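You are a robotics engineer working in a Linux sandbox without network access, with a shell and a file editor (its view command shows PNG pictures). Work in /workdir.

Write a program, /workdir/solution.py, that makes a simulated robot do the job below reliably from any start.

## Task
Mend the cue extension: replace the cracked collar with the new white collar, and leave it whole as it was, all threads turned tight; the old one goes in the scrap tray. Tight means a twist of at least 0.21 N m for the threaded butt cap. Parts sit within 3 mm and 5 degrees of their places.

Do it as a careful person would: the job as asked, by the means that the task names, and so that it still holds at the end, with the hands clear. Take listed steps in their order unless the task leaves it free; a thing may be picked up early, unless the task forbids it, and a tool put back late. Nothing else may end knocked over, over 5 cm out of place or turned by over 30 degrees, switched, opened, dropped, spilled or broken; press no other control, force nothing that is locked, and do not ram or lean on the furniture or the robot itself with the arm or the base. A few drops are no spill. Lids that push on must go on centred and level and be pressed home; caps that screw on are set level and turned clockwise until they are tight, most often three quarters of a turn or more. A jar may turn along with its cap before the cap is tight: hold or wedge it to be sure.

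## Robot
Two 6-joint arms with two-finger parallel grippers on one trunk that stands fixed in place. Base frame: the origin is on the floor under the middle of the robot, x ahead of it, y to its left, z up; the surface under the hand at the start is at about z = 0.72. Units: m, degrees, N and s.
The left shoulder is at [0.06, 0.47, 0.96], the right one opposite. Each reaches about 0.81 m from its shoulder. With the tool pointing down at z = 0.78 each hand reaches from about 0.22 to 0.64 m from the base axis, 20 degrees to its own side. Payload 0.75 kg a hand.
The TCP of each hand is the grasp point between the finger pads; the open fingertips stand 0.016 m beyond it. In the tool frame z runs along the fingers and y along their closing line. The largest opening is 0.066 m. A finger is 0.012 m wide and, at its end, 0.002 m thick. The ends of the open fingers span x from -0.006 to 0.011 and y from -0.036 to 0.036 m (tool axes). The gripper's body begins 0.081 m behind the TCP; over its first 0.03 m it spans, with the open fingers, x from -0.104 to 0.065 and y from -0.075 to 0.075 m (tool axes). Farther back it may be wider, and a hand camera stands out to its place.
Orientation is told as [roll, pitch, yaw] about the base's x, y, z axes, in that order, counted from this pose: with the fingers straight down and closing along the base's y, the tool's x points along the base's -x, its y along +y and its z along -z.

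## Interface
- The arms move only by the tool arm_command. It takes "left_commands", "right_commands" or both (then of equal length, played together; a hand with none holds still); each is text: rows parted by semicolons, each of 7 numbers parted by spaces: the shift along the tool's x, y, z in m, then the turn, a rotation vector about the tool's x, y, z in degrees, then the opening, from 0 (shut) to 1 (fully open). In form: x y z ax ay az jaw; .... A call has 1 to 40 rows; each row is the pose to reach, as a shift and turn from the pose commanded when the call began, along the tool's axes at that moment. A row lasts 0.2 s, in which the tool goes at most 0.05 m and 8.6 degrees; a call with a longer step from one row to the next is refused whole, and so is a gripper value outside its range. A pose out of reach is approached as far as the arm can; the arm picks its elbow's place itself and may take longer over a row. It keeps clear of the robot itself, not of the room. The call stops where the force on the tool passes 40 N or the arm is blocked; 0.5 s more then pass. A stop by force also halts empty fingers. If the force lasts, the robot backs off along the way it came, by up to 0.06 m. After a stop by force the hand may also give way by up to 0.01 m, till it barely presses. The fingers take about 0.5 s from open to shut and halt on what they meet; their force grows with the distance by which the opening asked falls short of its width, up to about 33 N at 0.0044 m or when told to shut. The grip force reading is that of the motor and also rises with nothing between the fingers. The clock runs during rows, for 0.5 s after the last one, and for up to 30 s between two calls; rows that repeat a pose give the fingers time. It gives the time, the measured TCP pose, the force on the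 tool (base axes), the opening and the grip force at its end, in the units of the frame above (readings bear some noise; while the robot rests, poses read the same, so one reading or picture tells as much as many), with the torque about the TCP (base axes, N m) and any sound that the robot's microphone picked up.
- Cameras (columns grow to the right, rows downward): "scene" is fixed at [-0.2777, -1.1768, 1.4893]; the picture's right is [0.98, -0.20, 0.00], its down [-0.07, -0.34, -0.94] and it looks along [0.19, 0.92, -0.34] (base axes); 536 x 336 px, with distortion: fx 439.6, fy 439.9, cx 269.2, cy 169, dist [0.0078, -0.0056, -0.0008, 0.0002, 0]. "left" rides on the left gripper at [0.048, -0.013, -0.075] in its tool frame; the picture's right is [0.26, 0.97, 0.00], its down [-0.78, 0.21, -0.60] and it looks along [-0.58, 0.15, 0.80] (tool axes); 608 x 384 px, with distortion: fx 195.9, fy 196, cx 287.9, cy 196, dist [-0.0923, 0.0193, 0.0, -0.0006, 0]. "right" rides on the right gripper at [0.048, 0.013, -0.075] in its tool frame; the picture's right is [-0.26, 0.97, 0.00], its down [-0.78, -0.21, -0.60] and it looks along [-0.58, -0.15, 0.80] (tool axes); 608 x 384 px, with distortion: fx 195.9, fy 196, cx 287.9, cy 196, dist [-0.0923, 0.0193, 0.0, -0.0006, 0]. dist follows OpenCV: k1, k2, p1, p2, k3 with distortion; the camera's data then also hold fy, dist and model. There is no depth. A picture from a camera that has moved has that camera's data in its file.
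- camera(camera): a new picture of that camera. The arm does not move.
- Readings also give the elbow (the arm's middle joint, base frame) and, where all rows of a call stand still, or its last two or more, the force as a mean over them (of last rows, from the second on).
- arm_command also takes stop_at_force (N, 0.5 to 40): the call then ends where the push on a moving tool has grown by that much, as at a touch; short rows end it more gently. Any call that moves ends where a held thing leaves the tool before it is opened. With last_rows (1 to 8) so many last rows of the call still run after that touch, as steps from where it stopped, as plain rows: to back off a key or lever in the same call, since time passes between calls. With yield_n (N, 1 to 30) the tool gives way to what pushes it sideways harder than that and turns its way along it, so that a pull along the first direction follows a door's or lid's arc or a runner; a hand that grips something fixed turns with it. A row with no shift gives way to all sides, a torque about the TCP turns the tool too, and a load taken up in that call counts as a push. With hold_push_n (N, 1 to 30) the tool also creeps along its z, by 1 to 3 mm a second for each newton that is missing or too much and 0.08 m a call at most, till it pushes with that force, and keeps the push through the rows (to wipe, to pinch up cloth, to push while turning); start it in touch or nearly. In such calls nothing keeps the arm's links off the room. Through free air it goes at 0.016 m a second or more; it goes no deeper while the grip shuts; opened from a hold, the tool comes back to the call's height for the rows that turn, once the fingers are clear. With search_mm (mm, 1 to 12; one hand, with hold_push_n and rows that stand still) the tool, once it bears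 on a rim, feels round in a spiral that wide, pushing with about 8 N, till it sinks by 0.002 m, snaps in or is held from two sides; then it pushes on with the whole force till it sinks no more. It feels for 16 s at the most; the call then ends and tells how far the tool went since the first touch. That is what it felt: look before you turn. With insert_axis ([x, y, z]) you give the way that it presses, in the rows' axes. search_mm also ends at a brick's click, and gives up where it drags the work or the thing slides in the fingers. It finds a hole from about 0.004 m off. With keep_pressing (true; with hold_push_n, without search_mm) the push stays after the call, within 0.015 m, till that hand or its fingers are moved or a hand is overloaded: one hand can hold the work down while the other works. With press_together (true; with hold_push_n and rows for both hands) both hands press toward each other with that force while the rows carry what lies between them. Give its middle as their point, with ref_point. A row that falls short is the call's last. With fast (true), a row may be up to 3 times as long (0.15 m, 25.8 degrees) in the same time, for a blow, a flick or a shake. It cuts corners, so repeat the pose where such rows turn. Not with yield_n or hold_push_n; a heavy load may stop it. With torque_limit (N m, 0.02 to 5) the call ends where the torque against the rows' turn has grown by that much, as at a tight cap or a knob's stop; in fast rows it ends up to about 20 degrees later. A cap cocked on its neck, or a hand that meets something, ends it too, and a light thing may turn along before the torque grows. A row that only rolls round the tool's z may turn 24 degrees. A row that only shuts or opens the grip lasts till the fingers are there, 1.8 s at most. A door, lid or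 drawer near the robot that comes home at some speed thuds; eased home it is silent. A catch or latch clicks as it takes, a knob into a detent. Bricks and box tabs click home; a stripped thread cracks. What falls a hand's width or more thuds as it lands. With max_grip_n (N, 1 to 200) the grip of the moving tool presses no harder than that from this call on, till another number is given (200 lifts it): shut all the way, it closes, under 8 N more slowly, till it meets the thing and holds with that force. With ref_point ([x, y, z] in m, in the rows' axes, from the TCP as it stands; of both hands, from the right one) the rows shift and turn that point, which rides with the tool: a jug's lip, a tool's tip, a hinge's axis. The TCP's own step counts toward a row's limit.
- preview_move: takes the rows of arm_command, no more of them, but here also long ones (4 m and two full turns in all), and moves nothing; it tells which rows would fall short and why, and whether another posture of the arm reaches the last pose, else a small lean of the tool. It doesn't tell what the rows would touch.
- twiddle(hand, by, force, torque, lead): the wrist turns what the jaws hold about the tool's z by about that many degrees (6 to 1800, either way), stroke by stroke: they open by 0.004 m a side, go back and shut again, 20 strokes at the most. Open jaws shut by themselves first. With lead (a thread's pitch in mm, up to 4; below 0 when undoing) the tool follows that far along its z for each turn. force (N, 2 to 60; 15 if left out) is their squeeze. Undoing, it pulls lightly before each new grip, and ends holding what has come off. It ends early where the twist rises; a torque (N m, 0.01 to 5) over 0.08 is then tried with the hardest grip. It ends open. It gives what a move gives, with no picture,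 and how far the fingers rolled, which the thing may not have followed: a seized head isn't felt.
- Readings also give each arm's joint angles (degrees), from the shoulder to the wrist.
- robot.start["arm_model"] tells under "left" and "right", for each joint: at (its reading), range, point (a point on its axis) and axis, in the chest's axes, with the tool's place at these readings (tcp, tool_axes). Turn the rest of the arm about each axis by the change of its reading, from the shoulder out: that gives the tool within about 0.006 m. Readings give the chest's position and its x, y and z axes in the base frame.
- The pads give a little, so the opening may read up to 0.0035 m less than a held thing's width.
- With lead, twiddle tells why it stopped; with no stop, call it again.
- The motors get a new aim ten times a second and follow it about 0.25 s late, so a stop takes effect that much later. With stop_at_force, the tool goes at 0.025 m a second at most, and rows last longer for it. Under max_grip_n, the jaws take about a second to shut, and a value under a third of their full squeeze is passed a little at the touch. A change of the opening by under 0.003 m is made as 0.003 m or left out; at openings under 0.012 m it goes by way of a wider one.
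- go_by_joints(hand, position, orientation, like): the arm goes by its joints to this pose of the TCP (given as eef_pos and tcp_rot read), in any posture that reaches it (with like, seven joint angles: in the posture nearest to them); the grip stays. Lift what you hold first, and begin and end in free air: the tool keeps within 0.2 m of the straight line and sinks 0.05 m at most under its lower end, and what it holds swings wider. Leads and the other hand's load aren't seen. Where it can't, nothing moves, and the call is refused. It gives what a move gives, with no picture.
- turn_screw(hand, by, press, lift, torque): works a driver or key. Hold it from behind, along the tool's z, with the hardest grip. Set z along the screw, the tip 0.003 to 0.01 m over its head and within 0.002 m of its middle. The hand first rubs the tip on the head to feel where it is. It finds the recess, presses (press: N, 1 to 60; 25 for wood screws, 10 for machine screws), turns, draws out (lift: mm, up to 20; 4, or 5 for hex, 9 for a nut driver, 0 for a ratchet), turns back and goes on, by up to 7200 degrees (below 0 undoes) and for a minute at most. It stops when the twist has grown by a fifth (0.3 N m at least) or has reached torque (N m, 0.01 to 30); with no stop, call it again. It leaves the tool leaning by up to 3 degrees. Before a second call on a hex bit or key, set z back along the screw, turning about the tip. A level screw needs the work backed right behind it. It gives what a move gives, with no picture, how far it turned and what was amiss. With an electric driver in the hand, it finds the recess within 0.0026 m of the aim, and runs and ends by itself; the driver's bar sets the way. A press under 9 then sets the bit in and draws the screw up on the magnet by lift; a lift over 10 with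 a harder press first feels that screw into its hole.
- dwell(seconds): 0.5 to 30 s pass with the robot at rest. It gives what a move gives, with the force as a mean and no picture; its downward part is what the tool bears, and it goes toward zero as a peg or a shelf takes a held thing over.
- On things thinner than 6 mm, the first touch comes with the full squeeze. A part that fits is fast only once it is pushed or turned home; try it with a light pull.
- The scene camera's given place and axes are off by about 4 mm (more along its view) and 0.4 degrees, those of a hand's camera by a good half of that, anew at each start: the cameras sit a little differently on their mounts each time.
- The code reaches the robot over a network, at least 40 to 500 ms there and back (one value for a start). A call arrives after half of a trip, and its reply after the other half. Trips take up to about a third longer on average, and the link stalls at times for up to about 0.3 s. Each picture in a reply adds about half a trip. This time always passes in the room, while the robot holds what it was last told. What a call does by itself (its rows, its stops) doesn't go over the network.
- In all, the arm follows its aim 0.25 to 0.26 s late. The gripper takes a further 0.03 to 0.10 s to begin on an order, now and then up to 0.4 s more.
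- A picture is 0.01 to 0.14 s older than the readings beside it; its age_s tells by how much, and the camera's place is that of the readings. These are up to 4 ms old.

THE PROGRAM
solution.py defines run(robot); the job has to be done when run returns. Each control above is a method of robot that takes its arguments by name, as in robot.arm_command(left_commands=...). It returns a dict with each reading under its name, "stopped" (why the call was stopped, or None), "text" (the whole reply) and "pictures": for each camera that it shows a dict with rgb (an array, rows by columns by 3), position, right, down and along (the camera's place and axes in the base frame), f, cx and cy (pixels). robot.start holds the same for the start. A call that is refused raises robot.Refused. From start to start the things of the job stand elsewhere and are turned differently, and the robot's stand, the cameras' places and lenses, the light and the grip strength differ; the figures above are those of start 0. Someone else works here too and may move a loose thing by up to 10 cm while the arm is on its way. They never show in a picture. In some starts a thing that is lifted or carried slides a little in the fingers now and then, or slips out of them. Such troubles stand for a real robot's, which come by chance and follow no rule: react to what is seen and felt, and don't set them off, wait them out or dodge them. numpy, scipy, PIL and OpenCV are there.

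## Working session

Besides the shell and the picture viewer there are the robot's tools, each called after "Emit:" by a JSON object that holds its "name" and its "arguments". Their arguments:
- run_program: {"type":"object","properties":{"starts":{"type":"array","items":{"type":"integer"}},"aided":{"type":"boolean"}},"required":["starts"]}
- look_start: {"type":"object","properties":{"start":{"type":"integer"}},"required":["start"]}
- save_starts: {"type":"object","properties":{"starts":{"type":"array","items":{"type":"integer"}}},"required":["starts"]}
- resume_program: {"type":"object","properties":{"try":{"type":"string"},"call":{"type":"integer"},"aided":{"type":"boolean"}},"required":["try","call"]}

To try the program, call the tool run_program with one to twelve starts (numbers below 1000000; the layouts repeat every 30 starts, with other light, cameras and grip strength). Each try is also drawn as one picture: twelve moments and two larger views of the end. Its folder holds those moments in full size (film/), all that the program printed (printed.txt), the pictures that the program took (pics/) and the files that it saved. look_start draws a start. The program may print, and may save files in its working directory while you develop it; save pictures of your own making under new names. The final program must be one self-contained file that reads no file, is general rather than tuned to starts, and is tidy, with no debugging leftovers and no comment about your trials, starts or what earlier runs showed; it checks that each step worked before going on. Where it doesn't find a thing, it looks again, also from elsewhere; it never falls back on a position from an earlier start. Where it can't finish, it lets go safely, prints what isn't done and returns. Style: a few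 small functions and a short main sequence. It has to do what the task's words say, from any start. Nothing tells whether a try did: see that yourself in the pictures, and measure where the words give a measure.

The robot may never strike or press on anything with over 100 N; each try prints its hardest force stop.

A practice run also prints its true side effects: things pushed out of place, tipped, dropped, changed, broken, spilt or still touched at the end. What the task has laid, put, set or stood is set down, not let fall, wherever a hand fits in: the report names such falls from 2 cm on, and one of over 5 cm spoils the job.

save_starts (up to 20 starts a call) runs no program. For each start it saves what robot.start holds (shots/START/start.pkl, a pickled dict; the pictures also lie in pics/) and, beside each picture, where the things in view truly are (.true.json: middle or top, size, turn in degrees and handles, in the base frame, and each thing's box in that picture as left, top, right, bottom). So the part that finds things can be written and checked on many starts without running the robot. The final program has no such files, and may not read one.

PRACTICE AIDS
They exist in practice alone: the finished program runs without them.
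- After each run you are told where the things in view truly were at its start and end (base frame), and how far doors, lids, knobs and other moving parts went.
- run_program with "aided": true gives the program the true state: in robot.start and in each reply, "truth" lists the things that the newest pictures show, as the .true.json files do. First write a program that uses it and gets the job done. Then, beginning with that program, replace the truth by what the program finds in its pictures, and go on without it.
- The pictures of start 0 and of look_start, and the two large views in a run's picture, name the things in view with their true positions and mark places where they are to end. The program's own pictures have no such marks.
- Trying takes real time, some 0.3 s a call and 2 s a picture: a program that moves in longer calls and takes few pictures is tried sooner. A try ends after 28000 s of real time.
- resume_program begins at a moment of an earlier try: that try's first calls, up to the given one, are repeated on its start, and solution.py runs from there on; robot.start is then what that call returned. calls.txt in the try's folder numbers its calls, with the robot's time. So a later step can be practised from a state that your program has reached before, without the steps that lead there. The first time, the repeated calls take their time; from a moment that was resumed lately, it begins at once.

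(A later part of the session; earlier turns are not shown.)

```bash
cd /workdir; ls; ls runs; wc -l src/*; cat mk.sh; cat src/a_vision.py
```

```text
__pycache__
dev
lib.py
mk.sh
pics
runs
shots
solution.py
src
start0
003_start26
004_start26
005_start26
006_start26
006_start5
007_start26
008_start56
009_start86
  341 src/a_vision.py
  222 src/b_arm.py
  544 src/c_job.py
   59 src/z_dev.py
 1166 total
#!/bin/bash
cd /workdir; cat src/a_vision.py src/b_arm.py src/c_job.py > lib.py
if [ "$1" = final ]; then cp lib.py solution.py; else cat lib.py src/z_dev.py > solution.py; fi
if [ -n "$2" ]; then echo "REPLAY=('$1',$2)" >> solution.py; fi
python3 -m py_compile solution.py
"""Mend the cue extension: strip the rod, scrap the cracked collar, rebuild with the white one.

Lengths are in metres and heights count from the table. The vise is the landmark: each picture
of it corrects the arm's readings, and the parts are found by their rims in the same pictures.
"""
from typing import NamedTuple

import cv2
import numpy as np
from scipy.ndimage import gaussian_filter1d, map_coordinates
from scipy.spatial.transform import Rotation

UP = np.array([0.0, 0.0, 1.0])
FLAT = np.array([1.0, 1.0, 0.0])
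LEVEL = np.eye(3)
FINGERS_DOWN = np.diag([-1.0, 1.0, -1.0])
TABLE = 0.72
ROD_TOP = 0.156
CLEAR = 0.175  # fingertips and held parts travel at this height
PLATE_HALF = np.array([0.04, 0.06])
TRAY_HALF = np.array([0.05, 0.055])
CELL = 0.004
GRID = np.stack(np.meshgrid(np.arange(0.1, 0.8, CELL), np.arange(-0.6, 0.6, CELL), 0.0,
                            indexing="ij"), -1)[:, :, 0]
BLUE, GREEN, RED, YELLOW, BLACK, PALE, CREAM, ORANGE, ANY = range(9)


class Part(NamedTuple):
    name: str
    colour: int
    seat: float  # height of its underside on the rod
    height: float
    bite: float  # the fingertips end this far above its underside
    leans: tuple = (10, 16)  # leans of the hand, in degrees, that suit it at the rod
    radius: float = 0.0158
    hole: float = 0.006


BUMPER = Part("bumper", BLACK, 0.147, 0.018, 0.003, radius=0.0136, hole=0.0)
CAP = Part("butt cap", GREEN, 0.125, 0.020, 0.004, (0,), radius=0.0155, hole=0.0053)
INLAY = Part("blue ring", BLUE, 0.115, 0.010, 0.003)
WEIGHT = Part("brass weight", YELLOW, 0.101, 0.014, 0.004)
SLEEVE = Part("red sleeve", RED, 0.073, 0.028, 0.014)
TRIM = Part("silver ring", PALE, 0.063, 0.010, 0.003)
OLD_COLLAR = Part("cracked collar", CREAM, 0.045, 0.018, 0.008, (22, 28, 34))
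NEW_COLLAR = Part("white collar", PALE, 0.045, 0.018, 0.011)
UPPER_PARTS = (BUMPER, CAP, INLAY, WEIGHT, SLEEVE, TRIM)


class Mishap(Exception):
    """A step went wrong and may be tried again."""


class GiveUp(Exception):
    """The job cannot be finished."""


def turn(vector):
    return Rotation.from_rotvec(vector).as_matrix()


def turn_of(R):
    return Rotation.from_matrix(R).as_rotvec()


def unit(v):
    return v / np.linalg.norm(v, axis=-1, keepdims=True)


def apart(a, b):
    """Distance as seen from above."""
    return np.linalg.norm((a - b)[..., :2], axis=-1)


def bearing(v):
    return np.degrees(np.arctan2(v[1], v[0]))


def spokes(degrees):
    a = np.radians(degrees)
    return np.stack([np.cos(a), np.sin(a), 0 * a], -1)


def hand_axes(yaw, lean=0.0):
    """Tool axes with the fingers leaning from straight down toward the bearing yaw."""
    return turn(UP * np.radians(yaw)) @ turn([0, -np.radians(lean), 0]) @ FINGERS_DOWN


# ---------------------------------------------------------------- pictures

class View:
    """A picture, balanced so that the table is grey at 1, with the camera's axes and place."""

    def __init__(self, picture, R, eye):
        self.picture, self.R, self.eye = picture, R, eye
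        rgb = picture["rgb"].astype("f4")
        pixels = rgb[::4, ::4].reshape(-1, 3)
        light = pixels.mean(1)
        grey = pixels[(light > 90) & (np.ptp(pixels, axis=1) < 0.3 * light)]
        self.image = rgb / (np.median(grey, 0) if len(grey) > 300 else np.float32(160))
        h, s, v = cv2.split(cv2.cvtColor(self.image, cv2.COLOR_RGB2HSV))
        self.colours = np.stack([
            (h > 190) & (h < 250) & (s > 0.22) & (v > 0.15),
            (h > 100) & (h < 170) & (s > 0.35) & (v > 0.12),
            ((h < 16) | (h > 320)) & (s > 0.3) & (v > 0.2),
            (h > 28) & (h < 60) & (s > 0.4) & (v > 0.25),
            v < 0.33,
            (s < 0.14) & (v > 0.55),
            (h > 25) & (h < 60) & (s > 0.13) & (s < 0.5) & (v > 0.4),
            (h > 12) & (h < 33) & (s > 0.6) & (v > 0.4)], -1).astype("f4")
        soft = np.sqrt(cv2.GaussianBlur(self.image, (0, 0), 0.8))
        dv, du = np.gradient(soft, axis=(0, 1))
        self.slopes = np.stack([du * du, du * dv, dv * dv], -1).sum(2)

    def project(self, X):
        Y = (X - self.eye) @ self.R
        depth = np.maximum(Y[..., 2], 1e-6)
        x, y = np.clip(Y[..., 0] / depth, -3, 3), np.clip(Y[..., 1] / depth, -3, 3)
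        k1, k2, p1, p2, k3 = self.picture["dist"]
        r2 = x * x + y * y
        gain = 1 + r2 * (k1 + r2 * (k2 + r2 * k3))
        u = x * gain + 2 * p1 * x * y + p2 * (r2 + 2 * x * x)
        v = y * gain + p1 * (r2 + 2 * y * y) + 2 * p2 * x * y
        return np.stack([self.picture["f"] * u + self.picture["cx"],
                         self.picture["fy"] * v + self.picture["cy"]], -1)

    def sample(self, layer, pixels):
        """A layer's values at these pixels; 0 outside the picture."""
        index = np.clip(np.rint(pixels), -1, layer.shape[1::-1]).astype(int) + 1
        border = [(1, 1), (1, 1)] + [(0, 0)] * (layer.ndim - 2)
        return np.pad(layer, border)[index[..., 1], index[..., 0]]

    def plane(self, height):
        """The points of a level plane, about one for each pixel."""
        x, y = np.meshgrid(np.arange(-1.7, 1.8, 0.005), np.arange(-1.1, 1.1, 0.005))
        rays = np.stack([x.ravel(), y.ravel(), np.ones(x.size)], 1) @ self.R.T
        rays = rays[unit(rays)[:, 2] < -0.45]
        return self.eye + rays * ((height - self.eye[2]) / rays[:, 2:])

    def edges(self, pixels, normals, colour, reach):
        """Offset and weight of the edge along each normal where that colour ends."""
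        steps = np.arange(-reach - 2, reach + 2.01, 0.5)
        profile = 0
        for aside in (-0.7, 0.7, 0):
            start = pixels + aside * normals[:, ::-1] * [-1, 1]
            line = (start[:, None] + steps[:, None] * normals[:, None]).astype("f4")
            profile = profile + cv2.remap(self.image, line, None, cv2.INTER_CUBIC) / 3
        layer = np.broadcast_to(colour[:, None], line.shape[:2])
        share = map_coordinates(self.colours, [line[..., 1], line[..., 0], layer], order=1)
        ends = np.where(colour[:, None] == ANY, 1, np.clip(share[:, 1:-7] - share[:, 7:-1], 0, 1))
        slope = 2 * np.linalg.norm(gaussian_filter1d(profile, 1.0, axis=1, order=1), axis=2)
        middle = slope[:, 4:-4]
        score = middle * ends * (middle >= slope[:, 3:-5]) * (middle >= slope[:, 5:-3])
        best = score.argmax(1) + 4
        a, b, c = (slope[np.arange(len(best)), best + k] for k in (-1, 0, 1))
        offset = steps[best] + 0.25 * (a - c) / np.minimum(a - 2 * b + c, -1e-6)
        return offset, np.clip(score.max(1) / 0.08, 0, 1) ** 2

    def likeness(self, part, places, R=LEVEL):
        """From 0 to 1, how well the part's colour and rims are seen at each of these places."""
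        toward = unit(((self.eye - places) @ R) * FLAT)[:, None]

        def arc(which, radius, z, degrees):
            s = spokes(degrees)
            out = s[:, :1] * toward[which] + s[:, 1:2] * np.cross(UP, toward[which])
            return self.project(places[which, None] + (radius * out + z * UP) @ R.T)

        top = part.height - (0.0004 if part.hole else 0.005)
        faces = [arc(slice(None), 0.0105, top, np.arange(30, 360, 60)),
                 arc(slice(None), part.radius, part.height / 2, np.array([-40, 0, 40]))]
        tint = self.sample(self.colours[..., part.colour], np.hstack(faces)).mean(1)
        kept = tint > 0.2
        rims = [arc(kept, part.radius - 0.0003, top, np.linspace(80, 280, 11)),
                arc(kept, part.radius - 0.0003, 0.0004, np.linspace(-80, 80, 7))]
        if part.hole:
            rims.append(arc(kept, part.hole, top, np.linspace(-45, 360, 10)))
        a, b = np.moveaxis(unit(np.hstack([r[:, 2:] - r[:, :-2] for r in rims]) + 1e-9), -1, 0)
        slopes = self.sample(self.slopes, np.hstack([r[:, 1:-1] for r in rims]))
        across, along = (np.sqrt(np.abs((slopes * np.stack(w, -1)).sum(-1)))
                         for w in ([b * b, -2 * a * b, a * a], [a * a, 2 * a * b, b * b]))
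        score = np.zeros(len(places))
        score[kept] = np.clip((across - 1.5 * along) / 0.025, 0, 1).mean(1)
        return score * np.minimum(tint / 0.4, 1)

    def boxes(self, colour, half, height):
        """Poses of the upright rectangles of that colour and size, the likeliest first."""
        seen = self.sample(np.dstack([self.colours[..., colour], 1 - self.colours[..., BLACK]]),
                           self.project(GRID + height * UP))
        evidence = (2 * seen[..., 0] - 1) * seen[..., 1]
        patch = GRID[:51, :51] - GRID[25, 25]
        turns = [turn(UP * np.radians(yaw)) for yaw in range(-90, 90, 6)]
        scores = []
        for R in turns:
            margin = (np.abs(patch @ R)[..., :2] - half).max(-1)
            inside, around = margin < 0, (margin > 0.004) & (margin < 0.02)
            scores.append(cv2.filter2D(evidence, -1, inside / inside.sum() - around / around.sum()))
        scores, found = np.array(scores), []
        while scores.max() > 0.75 and len(found) < 4:
            k, i, j = np.unravel_index(scores.argmax(), scores.shape)
            found.append((turns[k], GRID[i, j]))
            scores[:, apart(GRID, GRID[i, j]) < 0.04] = 0
        return found

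    def room(self):
        """For each cell of the grid, the radius of the bare table that is seen round it."""
        smooth = np.sqrt(self.slopes[..., 0] + self.slopes[..., 2]) < 0.02
        bare = (self.colours[..., PALE] > 0) & smooth & (self.image.mean(2) < 1.3)
        bare = cv2.erode(cv2.medianBlur(bare.astype("u1"), 3), np.ones((3, 3), "u1"))
        return CELL * cv2.distanceTransform(self.sample(bare, self.project(GRID)), cv2.DIST_L2, 5)

    def fit(self, shape, R, p, shift, tilt, reaches=(8, 8, 6, 4, 3, 2, 2, 2)):
        """Pull a shape's outline onto the edges: pose, share of the outline met, information."""
        prior = np.diag(1 / np.repeat([shift, np.radians(tilt)], 3) ** 2)
        moved = np.zeros(6)
        for reach in reaches:
            X, tangent, outward, colour = shape((self.eye - p) @ R)
            X = X @ R.T + p
            pixels = self.project(X)
            shown = ((pixels > 3) & (pixels < np.array(self.image.shape[1::-1]) - 4)).all(1)
            if shown.sum() < 15:
                return R, p, 0.0, None
            D = np.stack([(self.project(X + 1e-5 * e) - pixels) / 1e-5 for e in LEVEL], -1)
            normal = unit(np.einsum("nij,nj->ni", D, tangent @ R.T) + 1e-9)[:, ::-1] * [-1, 1]
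            normal *= np.sign(np.einsum("ni,nij,nj->n", normal, D, outward @ R.T))[:, None]
            G = np.einsum("ni,nij->nj", normal, D)
            J = np.hstack([G, np.cross(X - p, G)])[shown]
            offset, weight = self.edges(pixels[shown], normal[shown], colour[shown], reach)
            met = (weight > 0.1) & (np.abs(offset) < 1)
            weight = weight / (1 + (4 * offset / reach) ** 2) / (0.2 * reach) ** 2
            information = J.T @ (weight[:, None] * J)
            step = np.linalg.solve(information + prior, J.T @ (weight * offset) - prior @ moved)
            moved += step
            p, R = p + step[:3], turn(step[3:]) @ R
        return R, p, met.sum() / max(len(met), 0.7 * len(X)), information


# ---------------------------------------------------------------- shapes
# A shape maps the eye's place to outline points, their tangents, outward ways and colours.

def gather(strokes):
    """Join strokes of (points, tangent, outward, visible, colour), keeping what is visible."""
    columns = zip(*[(X, X * 0 + T, X * 0 + N, np.broadcast_to(seen, len(X)), np.full(len(X), c))
                    for X, T, N, seen, c in strokes])
    X, T, N, seen, colour = (np.concatenate(column) for column in columns)
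    return X[seen], T[seen], N[seen], colour[seen]


def hole_rim(centre, radius, colour, count):
    out = spokes(np.arange(count) * 360 / count)
    return centre + radius * out, np.cross(UP, out), -out, True, colour


def hidden(X, eye):
    """Which points lie behind the vise's jaws or behind the stack."""
    ray = eye - X
    a, b = ([-0.024, -0.04, 0] - X) / ray, ([0.024, 0.04, 0.042] - X) / ray
    by_jaws = np.maximum(a, b).min(1) > np.maximum(np.minimum(a, b).max(1), 0.008)
    nearest = -(X * ray)[:, :2].sum(1) / (ray[:, :2] ** 2).sum(1)
    nearest = np.clip(nearest, 0, (ROD_TOP - X[:, 2]) / ray[:, 2])
    return by_jaws | (apart(X, -nearest[:, None] * ray) < 0.018)


def vise_shape(stack):
    """The vise's plate and screws, and the coloured parts among those of the stack."""
    def shape(eye):
        half, strokes = PLATE_HALF - 0.0001, []
        for a, b in ((0, 1), (1, 0)):
            for sign in (-1, 1):
                out, along = sign * LEVEL[b], LEVEL[a]
                facing = eye @ out > half[b]
                X = out * half[b] + np.outer(np.linspace(-0.84, 0.84, 14) * half[a], along)
                X[:, 2] = 0.0005 if facing else 0.00825
                strokes.append((X, along, out + (-UP if facing else UP), True, BLUE))
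                screw = np.array([0.0299 * sign, 0.0499 * (2 * a - 1), 0.0116])
                strokes.append(hole_rim(screw, 0.00345, BLUE, 8))
        strokes = [(X, T, N, ~hidden(X, eye), c) for X, T, N, _, c in strokes]
        out, distance = spokes(np.arange(0, 360, 15)), np.hypot(*eye[:2])
        for part in set(stack) & {BUMPER, CAP, INLAY, WEIGHT, SLEEVE}:
            r, ring, colour = part.radius, part.radius * out + part.seat * UP, part.colour
            front = out @ eye > r + 0.003
            if part is BUMPER:
                strokes.append((ring + 0.012 * UP, np.cross(UP, out), out, ~front, colour))
                continue
            strokes.append((ring, np.cross(UP, out), -UP, front, colour))
            spread = np.degrees(np.arccos(min(r / distance, 1)))
            heights = np.outer(part.seat + np.linspace(0.25, 0.75, 4) * part.height, UP)
            for side in spokes(bearing(eye) + np.array([-spread, spread])):
                strokes.append((r * side + heights, UP, side, distance > 1.3 * r, colour))
        return gather(strokes)
    return shape


def part_shape(part):
    """A part's silhouette and the rim of its hole; the origin is under its middle."""
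    r, h, bevel = part.radius, part.height, 0.0003 if part is CAP else 0.0008
    crown = [(r, h - bevel), (r - bevel, h)]
    if part is BUMPER:
        crown = [(r, 0.011), (0.0125, 0.014), (0.0095, 0.0165), (0.005, h)]
    X = np.vstack([radius * spokes(np.arange(0, 360, 6)) + z * UP
                   for radius, z in [(r - bevel, 0), (r, bevel), *crown]])

    def shape(eye):
        Y = (X - eye) @ np.linalg.svd([h / 2 * UP - eye])[2].T
        flat = 1000 * Y[:, 1:] / Y[:, :1]
        hull = cv2.convexHull(flat.astype("f4"), returnPoints=False)[:, 0]
        hull = np.r_[hull, hull[0]]
        length = np.r_[0, np.cumsum(np.linalg.norm(np.diff(flat[hull], axis=0), axis=1))]
        marks = np.arange(40) / 40 * length[-1]
        k = np.searchsorted(length, marks, "right") - 1
        tangent = X[hull[k + 1]] - X[hull[k]]
        points = X[hull[k]] + tangent * ((marks - length[k]) / np.diff(length)[k])[:, None]
        strokes = [(points, tangent, points - h / 2 * UP, True, ANY)]
        return gather(strokes + [hole_rim(h * UP, part.hole, ANY, 16)] * (part.hole > 0))
    return shape


def finger_shape(width):
    """The ends of the open fingers, in the tool's axes."""
    outer, outer_way = np.array([[8.63, 2.66, 16], [4.08, 8.47, -20]]) / 1000
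    inner, inner_way = np.array([[-0.9, -0.15, 16], [-7.33, 2.05, -20]]) / 1000
    up, across = np.linspace(0.1, 1, 8)[:, None], np.linspace(0.2, 0.8, 4)[:, None]
    end = (outer - inner) * LEVEL[0]
    lines = [(outer + up * outer_way, outer_way, [1, 0, 0]),
             (inner + up * inner_way, inner_way, [-1, -1, 0]),
             (inner + across * end, end, [0, -1, 1])]
    return lambda eye: gather([((X + [0, width / 2, 0]) * m, T * m, N * m, True, BLACK)
                               for m in np.array([[1, 1, 1], [1, -1, 1]]) for X, T, N in lines])


def find_vise(view, stack, near=None):
    """The vise's pose in the view and the fit's information, or None."""
    best, best_share = None, 0.42
    for R, p in view.boxes(BLUE, PLATE_HALF, 0.008):
        if near is None or apart(p, near) < 0.1:
            R, p, _, _ = view.fit(vise_shape(stack), R, p, 0.02, 4, (14, 14, 12, 10, 8, 6))
            R, p, share, information = view.fit(vise_shape(stack), R, p, 0.02, 4)
            if share > best_share and R[2, 2] > np.cos(np.radians(12)) and abs(p[2]) < 0.06:
                best, best_share = (R, p, information), share
    return best
```

```bash
cd /workdir; cat src/b_arm.py
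```

```text
# ---------------------------------------------------------------- arms

JOINTS = [0, 1, 3, 4, 5, 6]
PLAY = np.radians([0.10, 0.75, 0.28, 0.12, 0.08, 0.12])  # friction holds each joint this far back
SAG = np.radians([0, -1.1, -0.45, 0, 0, 0])
OPEN = 0.8
ROLL_END = 160


def spreads(joints, shift, tilt):
    """Covariance of the errors in the readings: joint angles, then shift and turn of the tool."""
    return np.diag(np.r_[np.radians(joints), shift, np.radians([tilt] * 3)] ** 2)


class Arm:
    """One arm: its kinematics, what is known of the errors in its readings, and its moves."""

    def __init__(self, robot, side):
        self.robot, self.side = robot, side
        start = robot.start
        model = start["arm_model"][side]
        chest, origin = np.array(start["chest axes"]).T, start["chest position"] - TABLE * UP
        self.q0 = np.radians(model["at"])[JOINTS]
        self.points = np.array(model["point"])[JOINTS] @ chest.T + origin
        self.axes = unit(np.array(model["axis"])[JOINTS] @ chest.T)
        self.tool = (chest @ model["tcp"] + origin,
                     turn(turn_of(chest @ np.array(model["tool_axes"]).T)))
        self.low, self.high = (np.radians(model["range"])[JOINTS] + np.radians([4, -4])).T
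        self.low[2] = np.radians(27)  # keeps the elbow from stretching straight
        self.sign = s = 1 if side == "left" else -1
        self.lens = np.array([0.048, -0.0127 * s, -0.0752])
        self.lens_axes = turn(turn_of(np.array([[0.256 * s, 0.9667, 0],
                                                [-0.7757, 0.2054 * s, -0.5967],
                                                [-0.5768, 0.1527 * s, 0.8024]]).T))
        self.error = self.lasting_error = np.zeros(12)
        self.doubt = spreads([2, 0.5, 0.5, 2, 3, 2], [0.02, 0.02, 0.008], 0.3)
        self.jaw, self.holding, self.ready = 1.0, False, False
        self.read(start)
        self.aim = self.q

    def kinematics(self, q):
        """Place, axes and Jacobian of the tool as the motors would read them."""
        R, t, axes, points = LEVEL, np.zeros(3), [], []
        for axis, point, r in zip(self.axes, self.points, turn(self.axes * (q - self.q0)[:, None])):
            axes.append(R @ axis)
            points.append(R @ point + t)
            R, t = R @ r, t + R @ (point - r @ point)
        p = R @ self.tool[0] + t
        return p, R @ self.tool[1], np.hstack([np.cross(axes, p - np.array(points)), axes]).T

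    def corrected(self, q):
        p, R, J = self.kinematics(q + self.error[:6])
        return p + self.error[6:9], turn(self.error[9:]) @ R, J

    def pose(self):
        return self.corrected(self.q)[:2]

    def solve(self, model, p, R, seed, slop=(0.1, 0.1, 0.1, 0.1, 0.1, 0.5), freedom=1000):
        """Joint angles for a pose, trading its slop (mm, degrees) against leaving the seed."""
        weight = 1 / np.r_[np.array(slop[:3]) / 1000, np.radians(slop[3:])]
        stay, q = np.ones(6) / np.radians(freedom) ** 2, seed
        for _ in range(25):
            p0, R0, J = model(q)
            J, miss = weight[:, None] * J, weight * np.r_[p - p0, turn_of(R @ R0.T)]
            free = np.ones(6, bool)
            for _ in range(2):
                step = np.linalg.solve((J * free).T @ (J * free) + np.diag(stay + 100),
                                       free * (J.T @ miss + stay * (seed - q)))
                free &= ~((q <= self.low) & (step < 0) | (q >= self.high) & (step > 0))
            step /= max(1, np.abs(step).max() / 0.3)
            q = np.clip(q + step, np.minimum(self.low, q), np.maximum(self.high, q))
            if np.abs(step).max() < 1e-4:
                break
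        return q

    def shoulder(self):
        return self.points[1] + self.error[6:9]

    def facing(self, point):
        return bearing(point - self.shoulder())

    def reaches(self, p, R):
        """Whether the pose is in reach with the wrist well bent."""
        upper, fore = 0.306, 0.3
        wrist = p - 0.2 * R[:, 2] - self.shoulder()
        span = np.linalg.norm(wrist)
        if not 0.2 < span < 0.595:
            return False
        drop = np.arccos((span ** 2 + fore ** 2 - upper ** 2) / (2 * span * fore))
        pitch, ahead = np.arcsin(wrist[2] / span) - drop, unit(wrist * FLAT)
        below = np.sin(pitch) * ahead - np.cos(pitch) * UP
        return R[:, 2] @ below > np.sin(np.radians(10))

    def read(self, reply):
        side = self.side
        R = Rotation.from_euler("xyz", reply[side + "_tcp_rot"], degrees=True).as_matrix()
        self.q = self.solve(self.kinematics, reply[side + "_eef_pos"] - TABLE * UP,
                            R @ FINGERS_DOWN, np.radians(reply[side + "_joint angles"])[JOINTS],
                            (0.15, 0.15, 0.15, 0.06, 0.06, 0.06), 0.1)
        self.width = reply[side + "_gripper_width"]
        self.push = reply[side + "_ft_force"][2]
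        self.twist = reply[side + "_wrist_torque"][2]

    def look(self):
        picture = self.robot.camera(camera=self.side)["pictures"][self.side]
        p, R = self.pose()
        return View(picture, R @ self.lens_axes, p + R @ self.lens)

    def find_lens(self):
        """Measure the camera's place on the hand from the open fingertips."""
        p, R = self.pose()
        _, seen, share, _ = self.look().fit(finger_shape(self.width), R, p, 0.004, 0.001,
                                            (12, 12, 8, 6, 4, 3, 2, 2))
        if share > 0.8:
            self.lens = self.lens - R.T @ (seen - p)
        return share > 0.8

    def correct(self, view, seen, true, information, lasting):
        """Correct the readings and the view by a landmark's seen and true (axes, place)."""
        p, _, J = self.corrected(self.q)
        H = np.hstack([J, np.eye(6)])
        H[:3] += np.cross(LEVEL, p - seen[1]) @ H[3:]
        miss = np.r_[true[1] - seen[1], turn_of(true[0] @ seen[0].T)]
        miss += H @ (self.error - self.lasting_error)
        doubt = self.doubt + spreads([0.05, 0.1, 0.1, 0.2, 0.2, 0.4], [0.001] * 3, 0.05)
        gain = H.T @ np.linalg.inv(H @ doubt @ H.T + np.linalg.inv(information + np.eye(6)))
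        self.error = self.lasting_error + doubt @ gain @ miss
        if lasting:
            self.lasting_error = self.lasting_error + self.doubt @ gain @ miss
            self.doubt = self.doubt - self.doubt @ gain @ H @ self.doubt
        p, R = self.pose()
        view.R, view.eye = R @ self.lens_axes, p + R @ self.lens

    def send(self, rows, **options):
        """Play rows; true if the call ended early in the way that its options ask for."""
        text = ";".join(" ".join("%.6f" % v for v in [*row, self.jaw]) for row in rows)
        reply = self.robot.arm_command(**{self.side + "_commands": text}, **options)
        self.read(reply)
        if reply["stopped"] or "hold_push_n" in options:
            self.aim = self.q
        if self.holding and self.width < 0.02:
            self.holding = False
            raise Mishap("the part is no longer in the fingers")
        if reply["stopped"] and not options:
            raise Mishap(reply["stopped"])
        return bool(reply["stopped"])

    def follow(self, path, pressing=False):
        """Pass through joint angles, leading each joint by its friction and sag."""
        before = last = self.q
        lead, aims = np.clip(self.aim - before, -PLAY, PLAY), [self.aim]
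        for q in path:
            turning = np.abs(q - last) > np.radians(0.05)
            lead = np.where(turning, np.sign(q - last) * PLAY, lead)
            last = np.where(turning, q, last)
            step = q + lead - aims[-1]
            speed = self.kinematics(q)[2] @ step
            pieces = int(max(np.linalg.norm(speed[:3]) / 0.042, np.linalg.norm(speed[3:]) / 0.13))
            aims += list(aims[-1] + np.outer(np.arange(1, pieces + 2) / (pieces + 1), step))
        poses = [self.kinematics(aim + SAG)[:2] for aim in aims + aims[-1:]]
        for first in range(0, len(poses) - 1, 40):
            p0, R0 = poses[first]
            self.send([[*(R0.T @ (p - p0)), *np.degrees(turn_of(R0.T @ R))]
                       for p, R in poses[first + 1:first + 41]])
        moved = np.abs(self.q - before) > np.radians(0.3)
        rest = np.where(moved, lead, np.clip(aims[-1] - self.q, -PLAY, PLAY))
        self.aim = aims[-1] if pressing else self.q + rest

    def move(self, *poses, step=0.03, pressing=False):
        """Go straight through the poses; with pressing, the last may lie beyond a contact."""
        path, (p0, R0) = [self.q], self.pose()
        for p, R in poses:
            w = turn_of(R @ R0.T)
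            count = int(max(np.linalg.norm(p - p0) / step, np.linalg.norm(w) / 0.1)) + 1
            for f in np.arange(1, count + 1) / count:
                path.append(self.solve(self.corrected, p0 + f * (p - p0), turn(f * w) @ R0, path[-1]))
            p0, R0 = p, R
        self.follow(path[1:], pressing)

    def settle(self, p, R, across=0.0008, upright=0.0012):
        """Trim until the tool rests at the pose, sparing the sticky shoulder joint."""
        for _ in range(8):
            p0, R0 = self.pose()
            tilt = np.degrees(np.linalg.norm(turn_of(R0 @ R.T)[:2]))
            if apart(p0, p) < across and abs(p0[2] - p[2]) < upright and tilt < 1:
                return
            if np.linalg.norm(p0 - p) > 0.006:
                self.move((p, R))
            else:
                slop = (0.2, 0.2, 300 * upright, 0.4, 0.4, 2)
                self.follow([self.solve(self.corrected, p, R, self.q, slop, [2, 0.25, 2, 2, 2, 2])])

    def lower_until_touch(self, p, R):
        """Come down on the pose from just above it, step by step, until something bears."""
        self.move((p + 0.008 * UP, R), step=0.015)
        free = self.push
        for depth in np.arange(-0.003, 0.016, 0.004):
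            self.move((p - depth * UP, R), step=0.004, pressing=True)
            if self.push > free + 5 or self.pose()[0][2] > p[2] - depth + 0.005:
                return

    def shut(self):
        self.jaw, self.holding = 0.0, True
        self.send([[0] * 6] * 2)

    def open(self):
        """Take any push off the tool, then open the fingers."""
        self.holding = False
        if (np.abs(self.aim - self.q) > 1.01 * PLAY).any():
            self.move(self.pose())
        self.jaw = OPEN
        self.send([[0] * 6] * 2)

    def roll(self, to, step=20, **options):
        """Roll the wrist to that angle; a rising angle undoes a thread under the hand."""
        angle = np.degrees(self.q[5]) - to
        count = min(int(abs(angle) / step) + 1, 40)
        stopped = self.send([[0] * 5 + [angle * (i + 1) / count] for i in range(count)], **options)
        self.aim = np.r_[self.aim[:5], self.q[5]]
        return stopped
```

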